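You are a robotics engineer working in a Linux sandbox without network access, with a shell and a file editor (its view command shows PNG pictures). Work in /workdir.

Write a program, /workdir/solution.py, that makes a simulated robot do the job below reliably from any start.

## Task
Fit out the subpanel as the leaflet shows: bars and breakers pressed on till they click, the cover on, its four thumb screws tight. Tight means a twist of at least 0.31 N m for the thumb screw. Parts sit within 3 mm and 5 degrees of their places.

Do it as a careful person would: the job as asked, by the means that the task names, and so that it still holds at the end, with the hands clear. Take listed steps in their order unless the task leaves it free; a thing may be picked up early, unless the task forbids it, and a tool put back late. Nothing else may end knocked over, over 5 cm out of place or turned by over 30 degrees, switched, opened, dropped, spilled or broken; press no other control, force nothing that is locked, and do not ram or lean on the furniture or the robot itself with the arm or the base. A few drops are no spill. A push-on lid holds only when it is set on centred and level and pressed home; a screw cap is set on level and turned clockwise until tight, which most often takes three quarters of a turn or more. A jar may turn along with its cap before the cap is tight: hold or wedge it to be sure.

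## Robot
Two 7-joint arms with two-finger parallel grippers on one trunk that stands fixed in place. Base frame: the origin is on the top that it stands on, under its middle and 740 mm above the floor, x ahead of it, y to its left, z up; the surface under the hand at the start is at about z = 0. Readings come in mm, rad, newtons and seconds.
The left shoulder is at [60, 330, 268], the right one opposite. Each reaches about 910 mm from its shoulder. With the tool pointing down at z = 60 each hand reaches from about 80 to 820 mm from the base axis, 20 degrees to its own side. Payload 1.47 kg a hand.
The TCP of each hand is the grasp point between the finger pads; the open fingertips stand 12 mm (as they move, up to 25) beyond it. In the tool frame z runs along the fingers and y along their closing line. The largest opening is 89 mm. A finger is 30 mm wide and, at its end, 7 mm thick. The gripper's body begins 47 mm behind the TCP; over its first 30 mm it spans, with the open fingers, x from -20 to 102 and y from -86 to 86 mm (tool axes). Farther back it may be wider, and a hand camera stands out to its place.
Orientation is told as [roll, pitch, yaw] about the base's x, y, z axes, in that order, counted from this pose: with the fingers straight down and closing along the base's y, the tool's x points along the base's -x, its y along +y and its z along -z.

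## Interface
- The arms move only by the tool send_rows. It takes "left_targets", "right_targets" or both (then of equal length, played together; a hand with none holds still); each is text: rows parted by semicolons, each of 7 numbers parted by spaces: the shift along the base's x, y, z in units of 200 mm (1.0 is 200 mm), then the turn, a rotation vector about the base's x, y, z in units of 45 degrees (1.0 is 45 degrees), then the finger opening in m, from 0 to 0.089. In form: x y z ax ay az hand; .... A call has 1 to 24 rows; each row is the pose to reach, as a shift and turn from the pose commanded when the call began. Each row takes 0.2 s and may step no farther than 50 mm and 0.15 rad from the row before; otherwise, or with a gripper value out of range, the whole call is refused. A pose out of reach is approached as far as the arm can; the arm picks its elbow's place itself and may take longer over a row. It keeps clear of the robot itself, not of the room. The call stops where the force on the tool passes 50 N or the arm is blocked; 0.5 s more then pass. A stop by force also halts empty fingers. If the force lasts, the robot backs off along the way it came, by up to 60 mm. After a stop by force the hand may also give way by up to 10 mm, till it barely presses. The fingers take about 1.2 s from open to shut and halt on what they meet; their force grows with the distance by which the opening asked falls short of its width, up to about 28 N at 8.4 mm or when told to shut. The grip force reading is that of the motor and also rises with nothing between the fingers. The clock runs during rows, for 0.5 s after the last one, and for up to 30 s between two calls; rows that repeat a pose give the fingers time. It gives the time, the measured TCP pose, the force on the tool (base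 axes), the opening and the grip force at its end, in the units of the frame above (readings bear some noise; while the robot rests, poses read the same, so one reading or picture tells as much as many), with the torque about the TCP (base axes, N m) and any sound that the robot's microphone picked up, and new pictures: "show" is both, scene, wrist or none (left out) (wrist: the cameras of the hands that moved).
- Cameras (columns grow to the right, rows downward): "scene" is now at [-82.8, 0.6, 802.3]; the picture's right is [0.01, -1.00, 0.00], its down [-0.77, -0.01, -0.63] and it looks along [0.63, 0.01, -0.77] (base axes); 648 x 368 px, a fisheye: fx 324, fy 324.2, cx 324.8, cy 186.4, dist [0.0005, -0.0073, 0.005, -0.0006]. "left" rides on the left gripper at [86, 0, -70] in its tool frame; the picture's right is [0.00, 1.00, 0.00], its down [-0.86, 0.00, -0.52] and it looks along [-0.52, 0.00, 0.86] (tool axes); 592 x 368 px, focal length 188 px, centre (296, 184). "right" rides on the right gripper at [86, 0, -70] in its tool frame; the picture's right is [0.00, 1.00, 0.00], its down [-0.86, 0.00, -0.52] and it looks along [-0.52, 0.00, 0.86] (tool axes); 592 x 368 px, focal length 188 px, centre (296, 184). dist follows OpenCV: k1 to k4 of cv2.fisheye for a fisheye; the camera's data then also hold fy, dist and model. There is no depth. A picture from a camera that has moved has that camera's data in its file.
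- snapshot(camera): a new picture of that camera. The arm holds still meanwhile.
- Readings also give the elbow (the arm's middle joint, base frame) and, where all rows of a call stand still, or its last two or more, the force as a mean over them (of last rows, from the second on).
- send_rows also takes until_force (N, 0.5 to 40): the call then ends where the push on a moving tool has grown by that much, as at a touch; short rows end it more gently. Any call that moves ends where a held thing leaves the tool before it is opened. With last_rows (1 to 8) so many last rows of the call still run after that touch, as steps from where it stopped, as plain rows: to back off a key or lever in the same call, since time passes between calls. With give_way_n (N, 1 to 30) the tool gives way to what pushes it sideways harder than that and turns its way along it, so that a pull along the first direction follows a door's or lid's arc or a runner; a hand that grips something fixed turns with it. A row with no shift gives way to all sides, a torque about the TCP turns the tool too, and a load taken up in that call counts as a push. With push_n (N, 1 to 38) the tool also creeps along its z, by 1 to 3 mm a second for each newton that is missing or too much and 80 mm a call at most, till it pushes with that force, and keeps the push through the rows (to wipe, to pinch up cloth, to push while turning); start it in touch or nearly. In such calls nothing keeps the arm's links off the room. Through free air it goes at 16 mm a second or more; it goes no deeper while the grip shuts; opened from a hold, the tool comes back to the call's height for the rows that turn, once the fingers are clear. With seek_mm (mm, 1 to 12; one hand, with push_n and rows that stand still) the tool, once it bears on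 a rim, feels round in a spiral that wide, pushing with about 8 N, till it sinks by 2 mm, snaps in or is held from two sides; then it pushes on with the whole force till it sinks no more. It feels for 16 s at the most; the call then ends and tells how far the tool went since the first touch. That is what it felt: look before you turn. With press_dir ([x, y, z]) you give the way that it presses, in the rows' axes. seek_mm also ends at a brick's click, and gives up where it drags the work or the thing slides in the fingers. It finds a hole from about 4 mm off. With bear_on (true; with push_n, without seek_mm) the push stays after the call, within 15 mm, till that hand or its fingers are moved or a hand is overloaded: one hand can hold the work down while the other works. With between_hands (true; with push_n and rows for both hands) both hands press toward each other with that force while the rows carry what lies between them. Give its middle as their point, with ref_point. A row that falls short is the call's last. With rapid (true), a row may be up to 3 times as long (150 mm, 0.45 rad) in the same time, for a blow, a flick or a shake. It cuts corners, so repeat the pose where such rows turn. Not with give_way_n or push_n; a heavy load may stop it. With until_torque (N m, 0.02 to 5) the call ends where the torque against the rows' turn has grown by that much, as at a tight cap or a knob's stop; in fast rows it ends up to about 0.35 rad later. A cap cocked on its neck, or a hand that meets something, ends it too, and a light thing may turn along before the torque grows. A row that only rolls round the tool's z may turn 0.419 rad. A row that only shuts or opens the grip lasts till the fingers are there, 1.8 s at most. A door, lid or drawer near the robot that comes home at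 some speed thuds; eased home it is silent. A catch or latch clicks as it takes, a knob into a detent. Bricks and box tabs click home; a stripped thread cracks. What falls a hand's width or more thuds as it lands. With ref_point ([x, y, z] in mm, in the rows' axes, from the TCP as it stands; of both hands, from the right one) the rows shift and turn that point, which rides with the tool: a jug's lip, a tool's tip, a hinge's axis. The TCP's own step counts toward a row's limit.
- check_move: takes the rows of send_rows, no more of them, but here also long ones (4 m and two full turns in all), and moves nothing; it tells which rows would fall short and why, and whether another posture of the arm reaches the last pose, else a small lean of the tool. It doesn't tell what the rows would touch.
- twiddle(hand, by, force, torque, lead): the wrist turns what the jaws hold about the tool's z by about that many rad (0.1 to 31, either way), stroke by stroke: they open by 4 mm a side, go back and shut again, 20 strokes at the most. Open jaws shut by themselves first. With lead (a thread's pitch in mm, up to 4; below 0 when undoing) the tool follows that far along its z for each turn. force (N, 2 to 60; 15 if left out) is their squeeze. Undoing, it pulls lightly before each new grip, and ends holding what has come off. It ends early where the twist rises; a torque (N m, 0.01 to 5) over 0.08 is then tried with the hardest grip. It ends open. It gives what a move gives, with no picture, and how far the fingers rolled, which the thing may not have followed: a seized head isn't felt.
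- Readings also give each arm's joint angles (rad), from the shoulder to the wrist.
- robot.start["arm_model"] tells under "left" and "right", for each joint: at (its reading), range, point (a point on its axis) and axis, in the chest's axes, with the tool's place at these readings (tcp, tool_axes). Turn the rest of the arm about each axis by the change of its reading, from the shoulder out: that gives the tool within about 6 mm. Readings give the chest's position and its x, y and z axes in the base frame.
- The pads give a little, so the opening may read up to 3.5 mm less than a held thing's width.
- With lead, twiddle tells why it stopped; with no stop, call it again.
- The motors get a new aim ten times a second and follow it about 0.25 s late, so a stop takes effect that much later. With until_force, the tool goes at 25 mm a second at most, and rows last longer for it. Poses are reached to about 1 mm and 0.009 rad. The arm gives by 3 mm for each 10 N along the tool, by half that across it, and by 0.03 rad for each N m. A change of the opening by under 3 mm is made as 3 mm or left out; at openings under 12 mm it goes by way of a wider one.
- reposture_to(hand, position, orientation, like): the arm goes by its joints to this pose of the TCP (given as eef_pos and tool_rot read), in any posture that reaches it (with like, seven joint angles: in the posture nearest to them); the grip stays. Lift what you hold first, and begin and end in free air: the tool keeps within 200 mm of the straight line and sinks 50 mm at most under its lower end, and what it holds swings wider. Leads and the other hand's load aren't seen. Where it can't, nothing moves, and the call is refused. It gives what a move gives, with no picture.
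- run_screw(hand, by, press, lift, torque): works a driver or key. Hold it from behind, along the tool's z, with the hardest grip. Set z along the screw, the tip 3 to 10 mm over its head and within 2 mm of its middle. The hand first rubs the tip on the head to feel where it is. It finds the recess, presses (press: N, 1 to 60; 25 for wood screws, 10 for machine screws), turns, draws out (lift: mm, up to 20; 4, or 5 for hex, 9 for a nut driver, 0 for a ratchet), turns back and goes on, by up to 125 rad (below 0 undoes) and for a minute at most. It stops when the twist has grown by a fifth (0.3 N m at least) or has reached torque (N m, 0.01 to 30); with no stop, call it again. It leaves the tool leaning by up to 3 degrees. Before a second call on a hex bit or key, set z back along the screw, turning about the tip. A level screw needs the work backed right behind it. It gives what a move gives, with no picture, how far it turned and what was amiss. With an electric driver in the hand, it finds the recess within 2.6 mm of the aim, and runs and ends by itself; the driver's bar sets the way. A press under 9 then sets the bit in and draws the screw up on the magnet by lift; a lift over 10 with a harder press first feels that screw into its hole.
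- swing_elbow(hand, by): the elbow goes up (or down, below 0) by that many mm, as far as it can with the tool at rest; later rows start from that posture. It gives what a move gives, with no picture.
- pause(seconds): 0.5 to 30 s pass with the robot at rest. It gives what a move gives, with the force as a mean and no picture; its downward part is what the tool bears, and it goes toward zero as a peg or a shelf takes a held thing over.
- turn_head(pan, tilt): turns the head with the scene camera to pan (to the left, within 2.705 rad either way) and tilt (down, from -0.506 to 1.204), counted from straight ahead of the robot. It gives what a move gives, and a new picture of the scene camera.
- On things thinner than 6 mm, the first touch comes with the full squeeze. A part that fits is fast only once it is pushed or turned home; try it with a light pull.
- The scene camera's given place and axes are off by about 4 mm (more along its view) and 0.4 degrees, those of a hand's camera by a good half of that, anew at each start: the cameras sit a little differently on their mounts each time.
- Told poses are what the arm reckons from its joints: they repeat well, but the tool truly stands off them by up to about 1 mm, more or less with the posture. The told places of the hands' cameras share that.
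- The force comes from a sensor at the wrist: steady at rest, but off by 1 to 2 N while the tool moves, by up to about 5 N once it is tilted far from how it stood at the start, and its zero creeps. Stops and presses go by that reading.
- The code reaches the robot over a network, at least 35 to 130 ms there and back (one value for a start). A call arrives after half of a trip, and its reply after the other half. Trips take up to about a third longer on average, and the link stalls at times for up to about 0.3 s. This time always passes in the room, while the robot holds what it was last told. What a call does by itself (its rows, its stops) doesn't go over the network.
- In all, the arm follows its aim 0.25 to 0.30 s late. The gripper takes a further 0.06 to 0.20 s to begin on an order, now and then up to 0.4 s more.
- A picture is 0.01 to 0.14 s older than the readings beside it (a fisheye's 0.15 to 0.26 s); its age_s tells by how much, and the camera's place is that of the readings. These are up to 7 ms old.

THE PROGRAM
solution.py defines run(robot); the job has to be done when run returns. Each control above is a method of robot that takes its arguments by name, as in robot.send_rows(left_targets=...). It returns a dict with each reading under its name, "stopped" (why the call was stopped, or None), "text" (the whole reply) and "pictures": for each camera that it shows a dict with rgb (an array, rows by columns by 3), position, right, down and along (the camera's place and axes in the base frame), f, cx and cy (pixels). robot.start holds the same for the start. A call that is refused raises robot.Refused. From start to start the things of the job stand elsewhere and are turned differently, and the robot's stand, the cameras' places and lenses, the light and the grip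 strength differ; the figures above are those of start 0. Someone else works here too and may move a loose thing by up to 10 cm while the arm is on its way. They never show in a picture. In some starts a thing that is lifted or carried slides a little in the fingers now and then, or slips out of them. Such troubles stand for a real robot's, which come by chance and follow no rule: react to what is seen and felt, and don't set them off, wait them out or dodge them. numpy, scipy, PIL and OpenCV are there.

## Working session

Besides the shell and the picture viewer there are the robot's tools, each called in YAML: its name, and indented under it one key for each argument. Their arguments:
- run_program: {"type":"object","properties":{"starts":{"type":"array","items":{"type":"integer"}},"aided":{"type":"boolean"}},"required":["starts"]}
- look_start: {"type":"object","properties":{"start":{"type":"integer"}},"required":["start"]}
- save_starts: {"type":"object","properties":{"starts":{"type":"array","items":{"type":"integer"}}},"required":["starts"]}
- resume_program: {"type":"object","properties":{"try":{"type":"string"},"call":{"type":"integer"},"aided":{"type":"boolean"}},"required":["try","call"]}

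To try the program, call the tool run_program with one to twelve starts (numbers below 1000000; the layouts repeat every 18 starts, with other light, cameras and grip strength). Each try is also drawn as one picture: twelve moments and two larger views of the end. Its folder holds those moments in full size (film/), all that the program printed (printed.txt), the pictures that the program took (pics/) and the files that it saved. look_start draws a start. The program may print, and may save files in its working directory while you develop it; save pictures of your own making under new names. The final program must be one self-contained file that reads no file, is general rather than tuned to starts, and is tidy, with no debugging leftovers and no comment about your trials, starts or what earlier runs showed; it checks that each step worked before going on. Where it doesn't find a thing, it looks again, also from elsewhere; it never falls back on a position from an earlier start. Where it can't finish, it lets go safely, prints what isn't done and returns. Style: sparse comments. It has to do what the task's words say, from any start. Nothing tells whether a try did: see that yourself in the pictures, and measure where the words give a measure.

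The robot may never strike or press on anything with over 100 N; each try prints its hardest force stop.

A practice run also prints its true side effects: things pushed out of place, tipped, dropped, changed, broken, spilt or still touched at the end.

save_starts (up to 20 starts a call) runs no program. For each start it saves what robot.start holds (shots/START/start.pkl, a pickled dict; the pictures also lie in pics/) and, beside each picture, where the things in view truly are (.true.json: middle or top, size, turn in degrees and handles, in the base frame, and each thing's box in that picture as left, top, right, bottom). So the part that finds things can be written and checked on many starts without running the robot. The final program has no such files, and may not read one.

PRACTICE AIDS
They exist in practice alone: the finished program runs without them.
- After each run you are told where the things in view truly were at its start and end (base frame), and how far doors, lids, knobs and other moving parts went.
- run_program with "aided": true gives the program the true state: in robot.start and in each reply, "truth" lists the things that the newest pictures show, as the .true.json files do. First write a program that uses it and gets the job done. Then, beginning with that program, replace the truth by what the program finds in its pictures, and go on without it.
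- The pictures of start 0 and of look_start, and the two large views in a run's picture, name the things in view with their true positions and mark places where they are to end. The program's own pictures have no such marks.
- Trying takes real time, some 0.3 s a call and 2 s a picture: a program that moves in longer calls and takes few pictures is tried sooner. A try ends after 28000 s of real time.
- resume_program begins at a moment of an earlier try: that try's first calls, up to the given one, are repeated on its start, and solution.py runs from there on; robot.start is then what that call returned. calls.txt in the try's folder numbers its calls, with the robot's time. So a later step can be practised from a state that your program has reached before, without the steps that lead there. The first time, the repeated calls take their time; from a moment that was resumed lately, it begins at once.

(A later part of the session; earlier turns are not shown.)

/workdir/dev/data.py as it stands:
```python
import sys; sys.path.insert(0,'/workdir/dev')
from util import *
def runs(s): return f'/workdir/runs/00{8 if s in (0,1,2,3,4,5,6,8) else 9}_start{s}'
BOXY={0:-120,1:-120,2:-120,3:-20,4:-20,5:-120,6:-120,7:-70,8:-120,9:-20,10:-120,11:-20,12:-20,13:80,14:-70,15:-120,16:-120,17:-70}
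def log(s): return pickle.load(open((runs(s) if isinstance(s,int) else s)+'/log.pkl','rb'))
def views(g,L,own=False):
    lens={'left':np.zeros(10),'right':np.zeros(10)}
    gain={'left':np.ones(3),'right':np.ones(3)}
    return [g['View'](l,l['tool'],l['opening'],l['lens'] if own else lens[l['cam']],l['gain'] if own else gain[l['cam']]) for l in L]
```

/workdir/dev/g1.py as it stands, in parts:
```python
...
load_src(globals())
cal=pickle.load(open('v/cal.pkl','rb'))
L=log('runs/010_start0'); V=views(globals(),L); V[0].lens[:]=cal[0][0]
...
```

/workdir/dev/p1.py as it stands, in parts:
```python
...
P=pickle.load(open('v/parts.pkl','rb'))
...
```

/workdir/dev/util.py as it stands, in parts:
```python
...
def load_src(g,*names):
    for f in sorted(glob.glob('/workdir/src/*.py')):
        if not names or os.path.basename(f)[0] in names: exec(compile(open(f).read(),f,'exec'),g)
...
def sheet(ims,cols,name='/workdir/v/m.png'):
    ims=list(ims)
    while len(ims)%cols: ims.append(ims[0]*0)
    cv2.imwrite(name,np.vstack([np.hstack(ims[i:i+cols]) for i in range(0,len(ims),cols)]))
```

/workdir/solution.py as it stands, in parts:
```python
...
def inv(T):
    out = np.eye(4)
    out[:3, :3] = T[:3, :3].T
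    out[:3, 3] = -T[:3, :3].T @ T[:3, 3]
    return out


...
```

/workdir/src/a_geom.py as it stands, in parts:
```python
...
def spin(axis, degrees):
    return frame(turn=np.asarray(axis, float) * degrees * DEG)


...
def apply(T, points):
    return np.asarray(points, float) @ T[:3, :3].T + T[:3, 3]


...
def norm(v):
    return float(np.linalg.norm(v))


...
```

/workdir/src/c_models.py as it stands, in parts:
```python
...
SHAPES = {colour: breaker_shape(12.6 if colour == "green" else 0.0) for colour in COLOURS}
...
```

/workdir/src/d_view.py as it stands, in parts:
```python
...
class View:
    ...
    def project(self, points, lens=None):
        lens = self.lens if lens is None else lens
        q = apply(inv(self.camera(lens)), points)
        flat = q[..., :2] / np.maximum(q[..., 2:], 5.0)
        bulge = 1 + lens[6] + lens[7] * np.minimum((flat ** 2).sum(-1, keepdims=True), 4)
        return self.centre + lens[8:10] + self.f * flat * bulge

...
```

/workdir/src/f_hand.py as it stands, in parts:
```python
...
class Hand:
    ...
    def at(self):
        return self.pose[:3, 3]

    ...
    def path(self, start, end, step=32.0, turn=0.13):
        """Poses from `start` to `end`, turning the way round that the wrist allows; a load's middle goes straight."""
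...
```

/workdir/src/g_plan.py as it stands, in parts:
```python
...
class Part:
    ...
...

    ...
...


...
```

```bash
    best = fits[0] if fits[0].match > best.match - 0.08 else best
    return inv(best.pose) if best.match > 0.3 else grasp
'''
open(p,'w').write(s)
E
cat > src/g_plan.py <<'E'


# ---------------------------------------------------------------- planning grasps

MARGINS = (0.5, 1.5, 3.0, 5.0, 8.0)
CROWDING = np.array([np.inf, 30, 12, 4, 1, 0])
MOST_LEAN, MOST_SLOPE = 68, 28


class Relief:
    """The height of things, seen from above on a millimetre grid."""

    CORNER, SIZE = np.array([100, -1000]), np.array([800, 2000])

    def __init__(self, things):
        self.height = np.zeros(self.SIZE, np.float32)
        self.height += stand_height(self.CORNER[0] + np.arange(self.SIZE[0]))[:, None]
        for shape, T in things:
            for (normals, offsets), hull in zip(shape.solids, shape.hulls):
                cells = self.cells(apply(T, hull))
                window = tuple(slice(c.min(), c.max() + 1) for c in cells)
                xy = np.moveaxis(np.mgrid[window], 0, -1) + self.CORNER
                normals = normals @ T[:3, :3].T
                up = np.where(abs(normals[:, 2]) < 1e-6, 1e-6, normals[:, 2])
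                z = (offsets + normals @ T[:3, 3] - xy @ normals[:, :2].T) / up
                top, bottom = z[..., up > 0].min(-1), z[..., up < 0].max(-1)
                self.height[window] = np.maximum(self.height[window], np.where(top > bottom, top, 0))

    def cells(self, points):
        return tuple((points[..., k] - self.CORNER[k] + 0.5).astype(int).clip(0, self.SIZE[k] - 1) for k in (0, 1))

    @cached_property
    def layers(self):
        discs = [cv2.getStructuringElement(cv2.MORPH_ELLIPSE, (2 * int(margin) + 1,) * 2) for margin in MARGINS]
        return [cv2.dilate(self.height, disc) + margin / 2 for disc, margin in zip(discs, MARGINS)]

    def margins_kept(self, poses, points):
        placed = points @ poses[:, :3, :3].transpose(0, 2, 1) + poses[:, None, :3, 3]
        cells = self.cells(placed)
        return sum((placed[..., 2] > layer[cells]).all(1).astype(int) for layer in self.layers)

    def crowding(self, poses, width, opening):
        """A cost for how near the gripper comes to things on its way straight down to these poses."""
        fingers = self.margins_kept(poses, finger_points(width, opening))
        return np.where(self.margins_kept(poses, body_points(opening)) >= 4, CROWDING[fingers], np.inf)

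    def levels(self, point):
        """The heights of the main flat faces around a point."""
        row, column = self.cells(np.asarray(point))
        patch = self.height[max(row - 40, 0):row + 41, max(column - 40, 0):column + 41]
        heights, counts = np.unique(patch.round(1), return_counts=True)
        return [float(heights[k]) for k in np.argsort(-counts)[:3] if counts[k] > 150] or [0.0]

    def room(self, points):
        """How far the surface stays flat and low around each point."""
        flats = [(abs(self.height - level) < 1).astype(np.uint8) for level in (0, BOARD_TOP)]
        return sum(cv2.distanceTransform(flat, cv2.DIST_L2, 3)[self.cells(points)] for flat in flats)


class Part:
    def __init__(self, kind, pose):
        self.kind, self.shape, self.pose = kind, SHAPES[kind], pose
        self.sure = kind in COLOURS and self.turns_needed == 0
        self.failed = []

    @property
    def middle(self):
        return self.shape.middle(self.pose)

    @property
    def turns_needed(self):
        """How many quarter turns in the fingers it takes to stand it upright."""
        tilt = angle(self.pose[:3, 2], Z)
        if tilt < 45:
            return 0
        return 1 if (abs(self.pose[2, 1]) > 0.7 if self.kind in BAR_PLACES else tilt < 135) else 2

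    def is_at(self, goal):
        turned = self.kind in COLOURS and angle(self.pose[:3, 0], goal[:3, 0]) > 6
        way = self.pose[:3, 3] - goal[:3, 3]
        return norm(way[:2]) < 2.5 and abs(way[2]) < 4.5 and angle(self.pose[:3, 2], Z) < 10 and not turned

    def pinches(self):
        """Where it can be pinched: point, closing line, width and a cost, in its own frame."""
        if self.kind == "screw":
            level = heading(np.cross(self.pose[2, :3], Z))
            return [((0, 0, 21.5), spin(Z, level + a)[:3, 0], 25, 0) for a in range(0, 180, 15)] + [((0, 0, 14.1), Z, 28, 10)]
        if self.kind in BAR_PLACES:
            return [((0, y, 5.8), line, 12, abs(y) / 8) for y in (0, -17, 17, -34, 34) for line in (X, Z)]
        wide = round(2 * self.shape.hulls[2][:, 1].max())
        sides = [((x, 0, z), Y, wide, 6) for x, z in ((0, 50), (0, 26), (-24, 26), (24, 26))]
        return [((0, 0, 53), X, 44, 0), ((0, 0, 26), X, 73, 8)] + sides

    def grasps(self):
        """Sets of tool poses in its frame that differ in how deep and how far aside they take it: poses, costs, width."""
        aside, bite = np.array(list(itertools.product((0, -4, 4, -8, 8, -12, 12), (3, 4.5, 7)))).T
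        for point, line, width, cost in self.pinches():
            if abs(90 - angle(self.pose[:3, :3] @ line, Z)) > MOST_SLOPE:
                continue
            offsets = np.array([shift(x, 0, z - tip_reach(width)) for x, z in zip(aside, bite)])
            for side, turn in itertools.product((1, -1), np.arange(0, 360, 7.5)):
                along = spin(line, turn)[:3, :3] @ (X if line[2] else Z)
                if angle(self.pose[:3, :3] @ along, -Z) < MOST_LEAN:
                    yield axes(point, side * line, along) @ offsets, cost + (aside / 4) ** 2 + abs(bite - 4.5) / 2, width

    def rests(self, turns):
        """Its resting attitudes that are this many quarter turns from upright."""
        if self.kind == "screw":
            return [[], [spin(Y, 90)], [spin(Y, 180)]][turns]
        about_x, about_y = ([spin(axis, a) for a in (90, -90)] for axis in (X, Y))
        return ([[np.eye(4)], about_x, about_y] if self.kind in BAR_PLACES else [[np.eye(4)], about_x + about_y, []])[turns]


class Move(NamedTuple):
    cost: float
    hand: Hand
    grasp: np.ndarray
    width: float
    opening: float
    target: np.ndarray
    release: float


def effort(hand, poses, lift, leaning=1.0):
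    """A cost for leaning the tool and stretching the arm, at these poses and `lift` above them."""
    lean, slope = np.arccos(-poses[..., 2, 2].clip(-1, 1)) / DEG, np.arcsin(abs(poses[..., 2, 1]).clip(0, 1)) / DEG
    cost = np.where((lean < MOST_LEAN) & (slope < MOST_SLOPE), leaning * (lean / 15) ** 2 + (slope / 8) ** 2, np.inf)
    some = np.isfinite(cost)
    strain = np.maximum(hand.strain(poses[some]), hand.strain(shift(z=lift) @ poses[some]))
    cost[some] += np.where(strain > 1, np.inf, 40 * (strain - 0.85).clip(0))
    return cost


def roomiest(relief, poses, width, openings):
    """For each pose, the cost of the better opening, and that opening."""
    costs = np.array([relief.crowding(poses, width, width + more) + extra for more, extra in openings])
    return costs.min(0), width + np.array(openings)[costs.argmin(0), 0]


def plan_move(hand, part, targets, extras, here, there, limit):
    """The cheapest grasp, under `limit`, with which this hand takes a part to one of the target poses."""
    sets = list(part.grasps())
    if not sets or not len(targets):
        return None
    lifts = [CLEAR - apply(T, part.shape.points)[:, 2].min() for T in (part.pose, targets[0])]
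    central = np.array([poses[1] for poses, _, _ in sets])
    picking = effort(hand, part.pose @ central, lifts[0])
    for T in part.failed:
        picking += 20 * np.exp(-((part.pose @ central - T)[:, :3, :3] ** 2).sum((1, 2)) / 0.4)
    putting = effort(hand, targets @ central[:, None], lifts[1], 1.5) + extras
    bounds = picking + putting.min(1) + [costs.min() for _, costs, _ in sets]
    own, best = Relief([(part.shape, part.pose)]), None
    for k in np.argsort(bounds):
        if bounds[k] >= limit:
            break
        grasps, costs, width = sets[k]
        picks = part.pose @ grasps
        crowding, openings = roomiest(here, picks, width, ((12, 0), (6, 6)))
        clear = own.margins_kept(picks, np.vstack([finger_points(width + 12, width + 12), body_points(width)])) >= 2
        costs = np.where(clear, picking[k] + costs + crowding, np.inf)
        for g, t in itertools.product(np.argsort(costs)[:5], np.argsort(putting[k])[:10]):
            if costs[g] + putting[k, t] < limit:
                crowding, release = roomiest(there, (targets[t] @ grasps[g])[None], width, ((10, 0), (5, 2)))
                cost = costs[g] + putting[k, t] + crowding[0]
                if cost < limit:
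                    best, limit = Move(cost, hand, grasps[g], width, openings[g], targets[t], release[0]), cost
    return best
E
cat > src/h_job.py <<'E'


# ---------------------------------------------------------------- the job

class Entry(NamedTuple):
    """Heights above a part's place: where to look, where to start feeling, and where it may be let go."""
    look: float
    feel: float
    free: float


BREAKER_ENTRY, BAR_ENTRY, SCREW_ENTRY, TABLE_ENTRY = Entry(70, 48, 10), Entry(32, 9, 3.8), Entry(19, 10, 2.2), Entry(30, 8, 4)
NUDGES = [(0, 0), (0, 0), (0, 0.9), (0, -0.9), (0.9, 0), (-0.9, 0), (0, 1.8), (0, -1.8)]
COUNTS = {"green": 1, "red": 3, "blue": 3, "white": 2, "screw": 4, "copper": 1, "silver": 1}
TWIST = 0.42


class Job:
    def __init__(self, robot):
        shared = dict(robot.start)
        self.left, self.right = self.hands = [Hand(robot, name, shared) for name in ("left", "right")]
        self.hand = self.left
        self.box = self.board = self.cover = None
        self.loose, self.fitted = [], []

    def known(self, but=None):
        things = [(BOX, self.box), (BOARD, self.board), (COVER, self.cover)]
        things += [(part.shape, part.pose) for part in self.fitted + self.loose if part is not but]
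        return [(shape, T) for shape, T in things if T is not None]

    def use(self, hand):
        for other in self.hands:
            if other is not hand:
                other.park()
        self.hand = hand
        return hand

    def upright_at(self, point, yaws):
        """The hand and the upright pose that are best for work at a point; the hand in use is preferred."""
        choices = [(hand, pointing_down(point, yaw)) for hand in self.hands for yaw in yaws]

        def cost(choice):
            hand, T = choice
            strain = max(hand.strain(T), hand.strain(hand.raised(T)))
            return max(strain, 0.92) + 0.04 * (hand is not self.hand) + 0.003 * norm(rotvec(T @ inv(hand.pose)))
        return min(choices, key=cost)

    def view_from(self, hand, T):
        self.use(hand).travel(hand.within_reach(T), 89)
        return hand.look()

    # ------------------------------------------------------------ finding

    def prepare(self):
        self.right.unwind()
        self.left.unwind()
        for y in (60, -140, 260):
            overview = self.view_from(self.left, pointing_down((520, y, 330), 180))
            self.box = find_box(overview)
            if self.box is not None:
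                break
        else:
            raise Trouble("the box was not found")
        self.calibrate(self.right)
        self.calibrate(self.left)
        views = [overview]
        for y in (330, 200, 460):
            views.append(self.view_from(self.left, pointing_down((500, self.box[1, 3] + y, 300), 180)))
            self.board = find_board(views, self.known())
            if self.board is not None:
                self.survey()
                return
        raise Trouble("the board with the parts was not found")

    def calibrate(self, hand):
        """Finds a hand camera's errors from several pictures of the empty box."""
        views = []
        for yaw, x, y, z, lean in ((180, -30, 0, 200, 0), (180, 10, 0, 150, 20), (90, 0, 40, 200, 0), (90, 0, 0, 130, 0), (0, 30, 0, 200, 0)):
            T = frame(self.box[:3, 3]) @ pointing_down((x, y * hand.side, z), yaw * hand.side) @ spin(Y, -lean)
            views.append(self.view_from(hand, T))
        found = fit(BOX_MARKS, self.box, views, "xyc", (10, 8, 6, 4, 3), lens=hand.lens)
        found = fit(BOX, found.pose, views, "xyc", (3, 2, 1.5, 1.5), lens=hand.lens)
        if found.match < 0.5:
            raise Trouble(f"the {hand.name} camera does not make out the box")
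        self.box = found.pose
        balance(views[0], self.box)

    def survey(self):
        """Looks the board over and lists the loose parts anew."""
        places = ((-60, 0, 200, 180), (80, 130, 190, 180), (80, -110, 190, 180), (110, -60, 190, 90))
        views = [self.view_from(self.left, frame(self.board[:3, 3]) @ pointing_down(place[:3], place[3])) for place in places]
        self.loose = [part for part in self.loose if self.in_box(part.middle)]
        levels = Relief(self.known()).levels
        for kind, count in COUNTS.items():
            if kind == "screw":
                board = find_board(views[:3], [thing for thing in self.known() if thing[0] is not BOARD])
                self.board = self.board if board is None else board
            count -= sum(part.kind == kind for part in self.fitted + self.loose)
            if count > 0:
                self.loose += [Part(kind, T) for T in find_parts(kind, count, views, self.known(), levels)]
        return views

    def in_box(self, point, margin=0.0):
        return bool((abs(apply(inv(self.box), point)[:2]) < BOX_HALF + margin).all())

    def close_views(self, point, known):
        """Two pictures of a point, from sides on which nothing hides it."""
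        hand, _ = self.upright_at(point + 60 * Z, [180])
        rim = point + np.array([(0, 0, 0), (10, 0, 0), (-10, 0, 0), (0, 10, 0), (0, -10, 0)])
        poses, costs = {}, {}
        for yaw in range(0, 360, 30):
            T = hand.within_reach(pointing_down((*point[:2], max(point[2] + 75, 130)), yaw))
            eye = apply(T, (86, 0, -70))
            hidden = sum(shape.hides(apply(inv(P), eye), apply(inv(P), rim), -0.5).sum() for shape, P in nearby(known, point))
            poses[yaw] = T
            costs[yaw] = hidden + norm((T[:3, 3] - point)[:2]) / 40 + 50 * (hand.strain(T) > 1) + 0.1 * norm(rotvec(T @ inv(hand.pose)))
        pairs = [(a, b) for a in poses for b in poses if abs(wrap(a - b)) in (90, 120)]
        return [self.view_from(hand, poses[yaw]) for yaw in min(pairs, key=lambda pair: 1.1 * costs[pair[0]] + costs[pair[1]])]

    def inspect(self, kind, point, guess=None):
        """Looks closely for a part at or near a point; one that shows only at a distance is looked at again."""
        known = self.known()
        levels = Relief(known).levels
        for _ in range(2):
            views = self.close_views(point, known)
            found = find_parts(kind, 1, views, known, levels, guess, self.in_box(point, 30) and self.cover is None)
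            if not found:
                return None
            guess = found[0]
            part = Part(kind, guess)
            if norm((part.middle - point)[:2]) < 35:
                break
            point = part.middle
        part.sure = True
        self.loose.append(part)
        return part

    def hunt(self, kind):
        """Searches for a part: over the board, then over the box and the rest of the table."""
        views = self.survey()
        for part in [part for part in self.loose if part.kind == kind]:
            self.loose.remove(part)
            found = self.inspect(kind, part.middle, part.pose)
            if found:
                return found
        tried = []
        for x, y in [(None, None), (-30, 80), (-30, -80), (-30, 560), (-130, 330), (130, 80), (-130, 80), (-30, -330), (-30, -520)]:
            if x is not None:
                hand, T = self.upright_at(self.box[:3, 3] + (x, y, 210), [180])
                views = [self.view_from(hand, T)]
            marks = [seed for view in views for seed in seeds(kind, view, self.known(), x is not None)]
            fresh = 0
            for _, point, _ in sorted(marks, key=lambda seed: -seed[0]):
                if fresh < (4 if x is None else 2) and all(norm((point - other)[:2]) > 45 for other in tried):
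                    fresh += 1
                    tried.append(point)
                    found = self.inspect(kind, point)
                    if found:
                        return found
        return None

    def locate(self, kind, goal, part):
        """A loose part of this kind whose pose is known well, if possible the one last handled."""
        if part not in self.loose:
            parts = [part for part in self.loose if part.kind == kind]
            part = min(parts, key=lambda p: norm(p.middle - goal[:3, 3]) + 300 * p.turns_needed, default=None)
        if part and part.sure:
            return part
        found = None
        if part:
            self.loose.remove(part)
            found = self.inspect(kind, part.middle, part.pose)
            if found and norm(found.middle - part.middle) < 8:
                found.failed = part.failed
        return found or self.hunt(kind)

    # ------------------------------------------------------------ moving parts

    def free_holes(self):
        holes = [self.box @ shift(x, y, SCREW_REST) for x, y in SCREW_HOLES]
        return [T for T in holes if not any(part.is_at(T) for part in self.fitted + self.loose)]

    def resting_places(self, part, turns, relief, hand):
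        """Poses on open ground near the board where a part may be set down for this hand, with their costs."""
        grid = self.board[:3, 3] + [(x, y, 0) for x in range(-100, 141, 20) for y in range(-100, 241, 20)]
        room = relief.room(grid) - (25 if part.kind == "screw" else 52)
        strain = hand.strain(np.array([pointing_down(point + 140 * Z, 180) for point in grid]))
        costs = np.where((room > 0) & (strain < 0.98), 0.1 * (60 - room).clip(0) + np.linalg.norm(grid - part.middle, axis=1) / 100, np.inf)
        targets, extras = [], []
        for _ in range(4):
            point, cost = grid[costs.argmin()], costs.min()
            costs[np.linalg.norm(grid - point, axis=1) < 70] = np.inf
            for rest, yaw in itertools.product(part.rests(turns) if cost < np.inf else [], range(0, 360, 15)):
                T = resting(part.shape, spin(Z, yaw) @ rest)
                targets.append(frame((point - part.shape.middle(T)) * [1, 1, 0] + relief.levels(point)[0] * Z) @ T)
                extras.append(cost + (angle(T[:3, 2], hand.shoulder * [1, 1, 0] - point) / 35) ** 2 * (turns == 1))
        return targets, extras

    def plan(self, part, goal):
        """A move straight to the goal or, failing that, to where the part can be taken better."""
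        others = self.known(but=part)
        here = Relief(others)
        there = Relief([thing for thing in others if thing[0] is BOX]) if part.kind in COLOURS else here
        yaws = range(0, 360, 15) if part.kind == "screw" else (0, 180) if part.kind in BAR_PLACES else (0,)
        finisher = min(self.hands, key=lambda hand: norm(hand.shoulder - goal[:3, 3]))
        options = [(0, [goal @ spin(Z, yaw) for yaw in yaws], 0, there)]
        if part.kind == "screw" and not (part.turns_needed == 0 and self.in_box(part.middle)):
            holes = [T for T in self.free_holes() if finisher.strain(T @ pointing_down((0, 0, 100), 180)) < 1]
            options.append((8, [T @ spin(Z, yaw) for T in holes for yaw in yaws], 0, here))
        picker = min(self.hands, key=lambda hand: norm(hand.shoulder - part.middle))
        for turns in range(part.turns_needed + 1):
            taker = finisher if turns == part.turns_needed == 0 and not part.failed else picker
            options.append((60 + 30 * turns + 80 * (turns == part.turns_needed), *self.resting_places(part, turns, here, taker), here))
        best = None
        for (cost, targets, extras, relief), hand in itertools.product(options, self.hands):
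            extras = np.add(extras, cost + 4 * (hand is not self.hand))
            best = plan_move(hand, part, np.array(targets), extras, here, relief, best.cost if best else np.inf) or best
        if best is None:
            raise Trouble("there is no room to grasp it")
        return best

    def pick(self, part, move):
        """Takes a part up and tells the tool's pose on it."""
        hand = self.use(move.hand)
        hand.travel(shift(z=45) @ part.pose @ move.grasp, move.opening)
        views, others = [hand.look()], nearby(self.known(but=part), part.middle)
        dofs = "xy" if part.kind == "screw" else "xyc"
        seen = best_fit(part.shape, [part.pose], views, 4, dofs, (3, 2, 1.5, 1.5), others)
        if seen.match < 0.35 or norm(part.shape.middle(seen.pose) - part.middle) > 4.5:
            raise Trouble("it is not where it was")
        part.pose = seen.pose
        T = part.pose @ move.grasp
        part.failed.append(T)
        hand.go(shift(z=hand.at[2] - T[2, 3]) @ T)
        if hand.lower(T[2, 3]) and hand.at[2] > T[2, 3] + 2:
            raise Trouble("the fingers met something")
        hand.grip(0)
        if abs(hand.opening - move.width) > 2.5:
            raise Trouble(f"the fingers closed to {hand.opening} mm, not {move.width}")
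        grasp = inv(part.pose) @ T @ frame((inv(T) @ hand.pose)[:3, 3] * [1, 0, 1])
        hand.hold(part.shape, grasp)
        hand.rise()
        part.failed.pop()
        return grasp

    def sighted(self, part, target, view):
        """A place in the box, corrected by what the picture shows."""
        if part.kind == "screw":
            seen = fit(COVER_HOLE, target, [view], "xy", (4, 3, 2, 1.5), [(part.shape, part.pose)])
            better = seen.pose
        else:
            others = [(other.shape, other.pose) for other in self.fitted + [part]]
            seen = fit(BOX, self.box, [view], "xyc", (3, 2, 1.5, 1.5), others)
            better = seen.pose @ inv(self.box) @ target
        return better if seen.match > 0.45 and norm((better - target)[:3, 3]) < 3 else target

    def put(self, part, move, grasp):
        """Sets a held part down at the move's target, feeling for the way in."""
        hand, target, in_box = move.hand, move.target, self.in_box(move.target[:3, 3])
        entry = SCREW_ENTRY if part.kind == "screw" else BAR_ENTRY if part.kind in BAR_PLACES else BREAKER_ENTRY
        entry = entry if in_box else TABLE_ENTRY
        hand.heard = ""
        hand.travel(shift(z=entry.look) @ target @ grasp)
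        for nudge in NUDGES if in_box else NUDGES[:2]:
            view = hand.look()
            grasp = in_hand(part.shape, grasp, view)
            hand.hold(part.shape, grasp)
            part.pose = hand.pose @ inv(grasp)
            T = shift(*nudge) @ (self.sighted(part, target, view) if in_box else target) @ grasp
            if norm(rotvec(T @ inv(hand.pose))) > 0.05 or norm((T[:3, 3] - hand.at)[:2]) > 2.5:
                hand.go(shift(z=entry.look) @ T, 1.0)
            hand.go(shift(z=entry.feel) @ T)
            hand.lower(T[2, 3] - 2, 2.2 if entry is BREAKER_ENTRY else 1.0)
            if hand.at[2] - T[2, 3] < entry.free:
                hand.release(move.release)
                part.pose, part.sure, part.failed = target, in_box, []
                return
            hand.slide((0, 0, entry.look - (hand.at[2] - T[2, 3])), 10)
        raise Trouble("it does not go into its place")

    def carry(self, part, move):
        part.sure, grasp = False, move.grasp
        try:
            grasp = self.pick(part, move)
            origin = move.hand.pose
            try:
                self.put(part, move, grasp)
            except Slipped:
                raise
            except Trouble:
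                move.hand.travel(origin)
                part.pose = origin @ inv(grasp)
                raise
        except Slipped:
            part.pose = move.hand.pose @ inv(grasp)
            below = Relief(self.known(but=part)).levels(part.middle)[0]
            part.pose = shift(z=below - apply(part.pose, part.shape.points)[:, 2].min()) @ part.pose
            raise

    def let_go(self):
        """Sets down what a hand holds, opens it a little and lifts it clear."""
        hand = self.hand
        if len(hand.load):
            hand.lower(hand.at[2] - apply(hand.pose, hand.load)[:, 2].min(), 2.5)
        if hand.asked < 3 < hand.opening:
            hand.release(hand.opening + 6)
        hand.rise()

    # ------------------------------------------------------------ fastening

    def press_home(self, part):
        """Presses a bar or a breaker, beside its toggle, with shut fingertips till it clicks."""
        spot, turn = ((0, 0, BAR_TOP), 90) if part.kind in BAR_PLACES else ((-14, 0, BREAKER_TOP), 0)
        clicked, yaw = self.hand.clicked, heading(self.box[:3, 0]) + turn
        self.hand.rise()
        hand, T = self.upright_at(apply(part.pose, spot) + tip_reach(0) * Z, (yaw, yaw + 180))
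        self.use(hand).travel(shift(z=16) @ T, 0)
        hand.heard = ""
        hand.settle_at(shift(z=16) @ T, 0.9)
        if not hand.lower(T[2, 3] - 4, 1.2) or hand.at[2] > T[2, 3] + 5:
            raise Trouble("it does not sit in its place")
        if not clicked:
            hand.press(T[2, 3] - 5)
        hand.slide((0, 0, 30))
        if not (clicked or hand.clicked):
            raise Trouble("it did not click")

    def tighten(self, part):
        """Turns a screw that stands in its hole down till it is tight, and checks that its knob has come down."""
        self.hand.rise()
        hand, T = self.upright_at(apply(part.pose, (0, 0, 16.5 + tip_reach(25))), range(0, 360, 30))
        self.use(hand).travel(shift(z=30) @ T, 37)
        seen = fit(part.shape, part.pose, [hand.look()], "xy", (3, 2, 1.5, 1.5))
        if seen.match > 0.45 and norm((seen.pose - part.pose)[:3, 3]) < 2.5:
            T = frame((seen.pose - part.pose)[:3, 3]) @ T
        hand.go(shift(z=16) @ T)
        if hand.lower(T[2, 3]) and hand.at[2] > T[2, 3] + 2:
            raise Trouble("the fingers met something")
        for _ in range(4):
            stopped = hand.call("twiddle", hand=hand.name, by=31, force=15, torque=TWIST, lead=1.0)["stopped"] or ""
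            if "torque asked for" in stopped:
                break
        hand.slide((0, 0, 30), opening=40)
        seen = fit(part.shape, shift(z=-2) @ seen.pose, [hand.look()], "z", (4, 3, 2, 1.5, 1.5))
        if "torque asked for" not in stopped or (seen.match > 0.45 and seen.pose[2, 3] > SCREW_REST - 1.2):
            raise Trouble("it does not turn down tight")

    def install(self, kind, place):
        """Brings a part of this kind to a place in the box and fastens it there."""
        goal, part = self.box @ place, None
        for _ in range(16):
            try:
                part = self.locate(kind, goal, part)
                if part is None:
                    break
                if not part.is_at(goal):
                    self.carry(part, self.plan(part, goal))
                if part.is_at(goal):
                    part.pose, part.sure = goal, False
                    self.tighten(part) if kind == "screw" else self.press_home(part)
                    self.loose.remove(part)
                    self.fitted.append(part)
                    return
            except Trouble as why:
                print(f"{kind}: {why}; trying again")
                if part:
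                    part.sure = False
                self.let_go()
        raise Trouble("it could not be fitted" if part else "it was not found")

    # ------------------------------------------------------------ the cover

    def locate_cover(self, guess):
        """The cover's pose, from a search and then from two pictures right above it."""
        known = [thing for thing in self.known() if thing[0] is BOX]
        places = [self.box[:3, 3] + (x, y, 0) for x, y in ((0, -370), (0, -200), (0, -520), (0, 0))]
        for place in places if guess is None else [guess[:3, 3]] + places:
            views = [self.view_from(self.right, pointing_down((place[0] - 20, place[1], 300), 180))]
            on_box = self.in_box(place, 60)
            cover = find_cover(views, [] if on_box else known, 65 if on_box else 20, [] if guess is None else [guess])
            if cover is not None:
                views.append(self.view_from(self.right, pointing_down(cover[:3, 3] + (0, 20, 190), -90)))
                seen = fit(COVER, cover, views, "xyzabc", (6, 4, 3, 2, 1.5))
                if seen.match > 0.45:
                    return seen.pose
        return None

    def cover_in_hand(self, grasp, view):
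        seen = fit(COVER, inv(grasp), [view.from_tool()], "xyzabc", (14, 12, 10, 8, 6, 4, 3, 2, 1.5))
        if seen.match < 0.4:
            raise Trouble("it does not show in the hand")
        self.right.hold(COVER, inv(seen.pose))
        return inv(seen.pose)

    def pick_cover(self, cover, seat):
        """Takes the cover where a handle bends down, so that it cannot swing about the handle."""
        hand = self.right
        grasps = np.array([pointing_down((a * HANDLE[0], b * 38, COVER_THICK + 2 + tip_reach(10)), -90 * b) for a in (1, -1) for b in (1, -1)])
        grasp = grasps[(effort(hand, cover @ grasps, 100) + effort(hand, seat @ grasps, 60)).argmin()]
        hand.travel(shift(z=50) @ cover @ grasp, 36)
        seen = fit(COVER, cover, [hand.look()], "xyc", (5, 4, 3, 2, 1.5))
        if seen.match < 0.45:
            raise Trouble("it is not where it was")
        T = seen.pose @ grasp
        hand.go(shift(z=45) @ T)
        if hand.lower(T[2, 3]) and hand.at[2] > T[2, 3] + 3:
            raise Trouble("the fingers met something")
        hand.grip(0)
        if not 6 < hand.opening < 14:
            raise Trouble("the handle is not between the fingers")
        hand.hold(COVER, grasp)
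        hand.rise(8)
        return self.cover_in_hand(grasp, hand.look())

    def put_cover(self, grasp, seat):
        """Levels the held cover over the breakers and lowers it round them."""
        hand = self.right
        hand.travel(shift(z=50) @ seat @ grasp, step=20)
        for nudge in NUDGES:
            for height in (32, 20):
                view = hand.look()
                grasp = self.cover_in_hand(grasp, view)
                breakers = [fit(part.shape, part.pose, [view], "xy", (3, 2, 1.5, 1.5), self.known(but=part) + [(COVER, hand.pose @ inv(grasp))])
                            for part in self.fitted if part.kind in COLOURS and view.shows(part.middle)]
                T = shift(*nudge) @ seat @ grasp
                hand.go(shift(z=height) @ T)
            hand.lower(T[2, 3] - 3, 1.0)
            if hand.at[2] - T[2, 3] < 4:
                hand.release(30)
                return
            hand.slide((0, 0, 32 - (hand.at[2] - T[2, 3])), 5)
        raise Trouble("it does not go round the breakers")

    def install_cover(self):
        cover = None
        for _ in range(8):
            try:
                cover = self.locate_cover(cover)
                if cover is None:
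                    break
                seat = min((self.box @ shift(z=BOX_TOP) @ spin(Z, yaw) for yaw in (0, 180)), key=lambda T: angle(T[:3, 0], cover[:3, 0]))
                if abs(apply(cover, COVER.points) - apply(seat, COVER.points)).max() < 3:
                    self.cover = seat
                    return
                self.put_cover(self.pick_cover(cover, seat), seat)
                cover = seat
            except Trouble as why:
                print(f"cover: {why}; trying again")
                self.let_go()
        raise Trouble("it could not be put on" if cover is not None else "it was not found")


def run(robot):
    job = Job(robot)
    steps = [("finding the box and the parts", job.prepare)]
    steps += [(f"{metal} bar", partial(job.install, metal, shift(*at, BAR_SEAT))) for metal, at in BAR_PLACES.items()]
    steps += [(f"{colour} breaker in slot {int(slot)}", partial(job.install, colour, shift(0, (slot - 5.5) * SLOT_PITCH, BREAKER_SEAT)))
              for colour, slot in BREAKER_STEPS]
    steps += [("cover", job.install_cover)]
    steps += [(f"thumb screw {n}", partial(job.install, "screw", shift(*at, SCREW_REST))) for n, at in enumerate(SCREW_HOLES, 1)]
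    try:
        while steps:
            steps[0][1]()
            print("done:", steps.pop(0)[0])
    except Trouble as why:
        print(f"{steps[0][0]}: {why}")
        print("not done:", ", ".join(name for name, _ in steps))
    with suppress(Trouble):
        job.let_go()
        job.hand.park()
E
sed -i 's/^from copy import copy/from contextlib import suppress\nfrom copy import copy/; s/import cache, cached_property/import cache, cached_property, partial/' src/a_geom.py
cat > dev/p1.py <<'E'
import sys,time; sys.path.insert(0,'/workdir/dev')
from data import *
load_src(globals())
P=pickle.load(open('v/parts.pkl','rb'))
class Rb: start={}
def show(m,part):
    a,b=part.pose@m.grasp,m.target@m.grasp
    f=lambda T:'%d/%d'%(angle(T[:3,2],-Z),lean_and_yaw(T)[1])
    return '%s c%d %s>%s w%d+%d@(%d,%d,%d)'%(m.hand.name[0],m.cost,f(a),f(b),m.width,m.opening-m.width,*m.target[:3,3])
for s in eval(sys.argv[1]):
    if s not in P: continue
    job=Job(Rb); job.box,job.board,parts=P[s]; job.loose=[]
    for k,T in parts:
        q=squared_up(k,T,[0,17.7]); job.loose.append(Part(k,T if q is None else q))
    steps=[(m,shift(*at,BAR_SEAT)) for m,at in BAR_PLACES.items()]+[(c,shift(0,(n-5.5)*SLOT_PITCH,BREAKER_SEAT)) for c,n in BREAKER_STEPS]+[('screw',shift(*at,SCREW_REST)) for at in SCREW_HOLES]
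    print('start',s); t0=time.time(); worst=0
    for k,place in steps:
        if k=='screw': job.cover=job.box@shift(z=BOX_TOP)
        goal=job.box@place; ps=[p for p in job.loose if p.kind==k]
        if not ps: continue
        part=min(ps,key=lambda p: norm(p.middle-goal[:3,3])+300*p.turns_needed); o=['%s t%d'%(k,angle(part.pose[:3,2],Z))]; big=False
        for i in range(5):
            t=time.time()
            try: m=job.plan(part,goal)
            except Trouble as e: o.append(str(e)); big=True; break
            worst=max(worst,time.time()-t); o.append(show(m,part)); part.pose=m.target; job.hand=m.hand; big|=m.cost>(22 if k=='screw' else 12)
            if part.is_at(goal): break
        job.loose.remove(part); job.fitted.append(part); job.hand=job.left
        if big or len(sys.argv)>2: print('  ',' | '.join(o))
    print('   %.0fs worst %.1f'%(time.time()-t0,worst))
E
timeout 500 python3 -u dev/p1.py "[0]" v
```

```text
start 0
   silver t20 | l c14 13/-136>7/89 w12+12@(425,-74,29)
   copper t0 | l c26 0/90>0/89 w12+12@(571,-165,29)
   white t0 | l c1 0/-90>0/-90 w44+12@(497,-81,14)
   white t0 | l c3 7/-89>7/-90 w44+12@(497,-157,14)
   green t0 | r c10 14/-90>14/-90 w44+12@(497,-221,14)
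   red t0 | l c4 7/-89>7/-90 w44+12@(497,-183,14)
   red t0 | l c2 7/-90>7/-90 w44+12@(497,-132,14)
   red t0 | l c0 0/-90>0/-90 w44+12@(497,-30,14)
   blue t0 | l c0 7/-90>7/-90 w44+12@(497,-107,14)
   blue t0 | l c3 0/-90>0/-90 w44+12@(497,-56,14)
   blue t0 | l c0 0/-90>0/-90 w44+12@(497,-5,14)
   screw t0 | r c12 14/-104>14/104 w25+12@(579,-268,51)
   screw t0 | l c4 7/-164>7/119 w25+12@(413,-267,51)
   screw t0 | l c0 0/45>0/149 w25+12@(581,27,51)
   screw t56 | l c27 3/179>52/74 w25+12@(415,28,51)
   7s worst 1.2
```

```bash
cd /workdir && sed -i 's|leaning \* (lean / 15) \*\* 2 + (slope / 8) \*\* 2|leaning * ((lean / 15) ** 2 + ramp(lean, 2, 6)) + (slope / 8) ** 2|' src/g_plan.py && (timeout 550 python3 -u dev/p1.py "range(1,9)" > v/a.txt & timeout 550 python3 -u dev/p1.py "range(9,18)" > v/b.txt; wait; cat v/a.txt v/b.txt | grep -v "copper t0 | l c2. 0/90>0" | grep -v '^   [0-9]*s worst [012]')
```

```text
start 1
   green t0 | r c12 7/-86>7/-90 w44+12@(497,-221,14)
   screw t180 | l c203 0/164>0/165 w25+12@(578,421,28) | l c202 0/165>0/165 w25+12@(578,421,28) | l c202 0/165>0/165 w25+12@(578,421,28) | l c202 0/165>0/165 w25+12@(578,421,28) | l c202 0/165>0/165 w25+12@(578,421,28)
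start 2
   silver t89 | l c130 52/122>37/104 w12+12@(568,448,45) | l c173 0/-75>0/-75 w12+12@(488,448,45) | l c172 0/-75>0/-75 w12+12@(468,448,45) | l c172 0/-75>0/-75 w12+12@(468,448,45) | l c172 0/-75>0/-75 w12+12@(468,448,45)
   copper t27 | l c35 17/141>15/89 w12+12@(571,-164,29)
   green t0 | r c12 7/-83>7/-90 w44+12@(497,-221,14)
   screw t180 | l c207 0/165>0/165 w25+12@(583,187,45) | l c203 0/165>0/165 w25+12@(583,187,45) | l c203 0/165>0/165 w25+12@(583,187,45) | l c203 0/165>0/165 w25+12@(583,187,45) | l c203 0/165>0/165 w25+12@(583,187,45)
start 3
   copper t0 | l c20 0/127>0/90 w12+12@(572,-65,29)
start 4
   copper t0 | l c18 0/-89>0/-90 w12+12@(570,-65,29)
   screw t89 | there is no room to grasp it
start 5
   copper t0 | l c26 0/122>0/90 w12+12@(572,-164,29)
   green t0 | r c12 14/-89>14/-89 w44+12@(498,-221,14)
   screw t85 | there is no room to grasp it
   screw t180 | l c203 0/165>0/165 w25+12@(592,425,28) | l c202 0/165>0/165 w25+12@(592,425,28) | l c202 0/165>0/165 w25+12@(592,425,28) | l c202 0/165>0/165 w25+12@(592,425,28) | l c202 0/165>0/165 w25+12@(592,425,28)
start 6
   copper t0 | l c25 0/-80>0/-89 w12+12@(571,-164,29)
start 7
   copper t0 | l c20 0/-81>0/-90 w12+12@(571,-115,29)
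   green t0 | r c14 14/-81>14/-90 w44+12@(497,-171,14)
start 8
   silver t90 | there is no room to grasp it
   copper t0 | l c25 0/-89>0/-89 w12+12@(572,-164,29)
start 9
   copper t0 | l c19 0/-90>0/-90 w12+12@(572,-64,29)
   screw t180 | l c206 0/165>0/165 w25+12@(574,526,28) | l c202 0/165>0/165 w25+12@(574,526,28) | l c202 0/165>0/165 w25+12@(574,526,28) | l c202 0/165>0/165 w25+12@(574,526,28) | l c202 0/165>0/165 w25+12@(574,526,28)
start 10
   copper t0 | there is no room to grasp it
   green t0 | r c12 14/-89>14/-90 w44+12@(496,-221,14)
   screw t89 | there is no room to grasp it
start 11
   copper t0 | l c18 0/-89>0/-89 w12+12@(571,-64,29)
start 12
   screw t89 | l c172 0/-132>0/-29 w25+12@(575,508,12) | l c36 59/149>29/-149 w25+12@(414,127,50)
start 13
   copper t0 | l c16 0/-80>0/-89 w12+12@(572,34,29)
start 14
   silver t84 | l c126 46/-92>37/89 w12+12@(658,493,45) | l c175 0/89>0/105 w12+12@(538,494,45) | l c173 0/-165>0/-165 w12+12@(538,494,45) | l c173 0/-165>0/-165 w12+12@(538,494,45) | l c173 0/-165>0/-165 w12+12@(538,494,45)
   copper t92 | there is no room to grasp it
start 15
   silver t22 | l c14 22/-91>0/90 w12+12@(425,-75,29)
   copper t0 | l c28 0/-128>0/90 w12+12@(571,-165,29)
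   screw t89 | l c36 67/89>22/-149 w25+12@(414,27,50)
start 17
   copper t0 | l c21 0/-91>0/-90 w12+12@(571,-115,29)
   screw t180 | l c203 0/165>0/165 w25+12@(610,473,28) | l c202 0/165>0/165 w25+12@(610,473,28) | l c202 0/165>0/165 w25+12@(610,473,28) | l c202 0/165>0/165 w25+12@(610,473,28) | l c202 0/165>0/165 w25+12@(610,473,28)
```

```bash
cd /workdir && python3 - <<'E'
p='src/g_plan.py'; s=open(p).read()
a=s.index('        for g, t in itertools.product(np.argsort(costs)[:5]')
s=s[:a]+'''        for t in np.argsort(putting[k])[:10]:
            some = np.flatnonzero(costs + putting[k, t] < limit)
            if len(some):
                crowding, releases = roomiest(there, targets[t] @ grasps[some], width, ((10, 0), (5, 2)))
                totals = costs[some] + putting[k, t] + crowding
                g = totals.argmin()
                if totals[g] < limit:
                    limit = totals[g]
                    best = Move(limit, hand, grasps[some[g]], width, openings[some[g]], targets[t], releases[g])
    return best
'''
s=s.replace('''            return [((0, 0, 21.5), spin(Z, level + a)[:3, 0], 25, 0) for a in range(0, 180, 15)] + [((0, 0, 14.1), Z, 28, 10)]''','''            heights = (21.5, 18.5) if self.turns_needed == 2 else (21.5,)
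            return [((0, 0, z), spin(Z, level + a)[:3, 0], 25, 0) for a in range(0, 180, 15) for z in heights] + [((0, 0, 14.1), Z, 28, 10)]''')
open(p,'w').write(s)
E
cat > dev/c7.py <<'E'
import sys; sys.path.insert(0,'/workdir/dev')
from data import *
load_src(globals())
cal=pickle.load(open('v/cal.pkl','rb')); P=pickle.load(open('v/parts.pkl','rb')); ims=[]
for s,q in ((4,(86,-145,12)),(5,(86,-143,11)),(10,(175,-85,5)),(11,(74,141,8)),(11,(103,-161,13)),(2,(156,-135,19)),(14,(196,119,6)),(11,(177,113,13))):
    L=log(s); V=views(globals(),L); V[1].lens[:],box=cal[s]; p=apply(P[s][1],q)
    v=min(V[7:11],key=lambda v:norm(v.eye-p)); g=np.arange(-70,70,.4)
    pts=p+np.dstack([-np.meshgrid(g,g)[1],-np.meshgrid(g,g)[0],np.zeros((350,350))])
    im=(255*(v.at(v.img,v.project(pts))[...,::-1]/255)**.6).astype(np.uint8).copy(); cv2.putText(im,str(s),(5,20),0,.7,(0,255,255),2); ims.append(im)
    for k,T in P[s][2]:
        if norm(SHAPES[k].middle(T)-p)<15: B=inv(P[s][1])@T; print(s,k,B[:3,3].round(1),'y',B[:3,1].round(2),'z',B[:3,2].round(2),'wall',apply(inv(P[s][1])@box,(100,165,0)).round())
sheet(ims,4)
E
python3 dev/c7.py; timeout 300 python3 -u dev/p1.py "[1,2,4,5,14]" | grep -v "copper t0 | l c.. 0/"
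```

```text
4 screw [  85.2 -131.5   12.2] y [ 1. -0.  0.] z [-0. -1.  0.] wall [  85. -160.    0.]
10 copper [173.9 -86.5  -0.3] y [ 0.03  1.   -0.01] z [0.02 0.01 1.  ] wall [  85. -159.    0.]
11 screw [ 75.3 129.4   0.7] y [-1.   -0.03  0.  ] z [-0.03  0.83  0.56] wall [  84. -159.    0.]
2 copper [ 156.3 -134.2   14. ] y [-0.71  0.6   0.37] z [ 0.09 -0.45  0.89] wall [  55. -170.    0.]
14 silver [189.6 120.6   9.4] y [ 0.09  0.99 -0.1 ] z [ 0.99 -0.08  0.09] wall [  84. -159.    0.]
11 screw [176.6 113.8  -0.3] y [-0.  1.  0.] z [0. 0. 1.] wall [  84. -159.    0.]
start 1
   green t0 | r c12 7/-86>7/-90 w44+12@(497,-221,14)
   screw t180 | l c200 0/179>0/-180 w25+12@(578,421,28) | l c200 0/-180>0/-180 w25+12@(578,421,28) | l c200 0/-180>0/-180 w25+12@(578,421,28) | l c200 0/-180>0/-180 w25+12@(578,421,28) | l c200 0/-180>0/-180 w25+12@(578,421,28)
   17s worst 2.1
start 2
   silver t89 | l c130 52/122>37/104 w12+12@(568,448,45) | l c173 0/-75>0/-75 w12+12@(488,448,45) | l c172 0/-75>0/-75 w12+12@(468,448,45) | l c172 0/-75>0/-75 w12+12@(468,448,45) | l c172 0/-75>0/-75 w12+12@(468,448,45)
   copper t27 | l c35 17/141>15/89 w12+12@(571,-164,29)
   green t0 | r c12 7/-83>7/-90 w44+12@(497,-221,14)
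   screw t180 | l c204 0/-179>0/-180 w25+12@(583,187,45) | l c200 0/-180>0/-180 w25+12@(583,187,45) | l c200 0/-180>0/-180 w25+12@(583,187,45) | l c200 0/-180>0/-180 w25+12@(583,187,45) | l c200 0/-180>0/-180 w25+12@(583,187,45)
   21s worst 2.2
start 4
   screw t89 | there is no room to grasp it
   8s worst 0.8
start 5
   green t0 | r c12 14/-89>14/-89 w44+12@(498,-221,14)
   screw t85 | there is no room to grasp it
   screw t180 | l c200 0/-179>0/-180 w25+12@(592,425,28) | l c200 0/-180>0/-180 w25+12@(592,425,28) | l c200 0/-180>0/-180 w25+12@(592,425,28) | l c200 0/-180>0/-180 w25+12@(592,425,28) | l c200 0/-180>0/-180 w25+12@(592,425,28)
   18s worst 2.3
start 14
   silver t84 | l c126 46/-92>37/89 w12+12@(658,493,45) | l c175 0/89>0/105 w12+12@(538,494,45) | l c173 0/-165>0/-165 w12+12@(538,494,45) | l c173 0/-165>0/-165 w12+12@(538,494,45) | l c173 0/-165>0/-165 w12+12@(538,494,45)
   copper t92 | there is no room to grasp it
   11s worst 1.0
```

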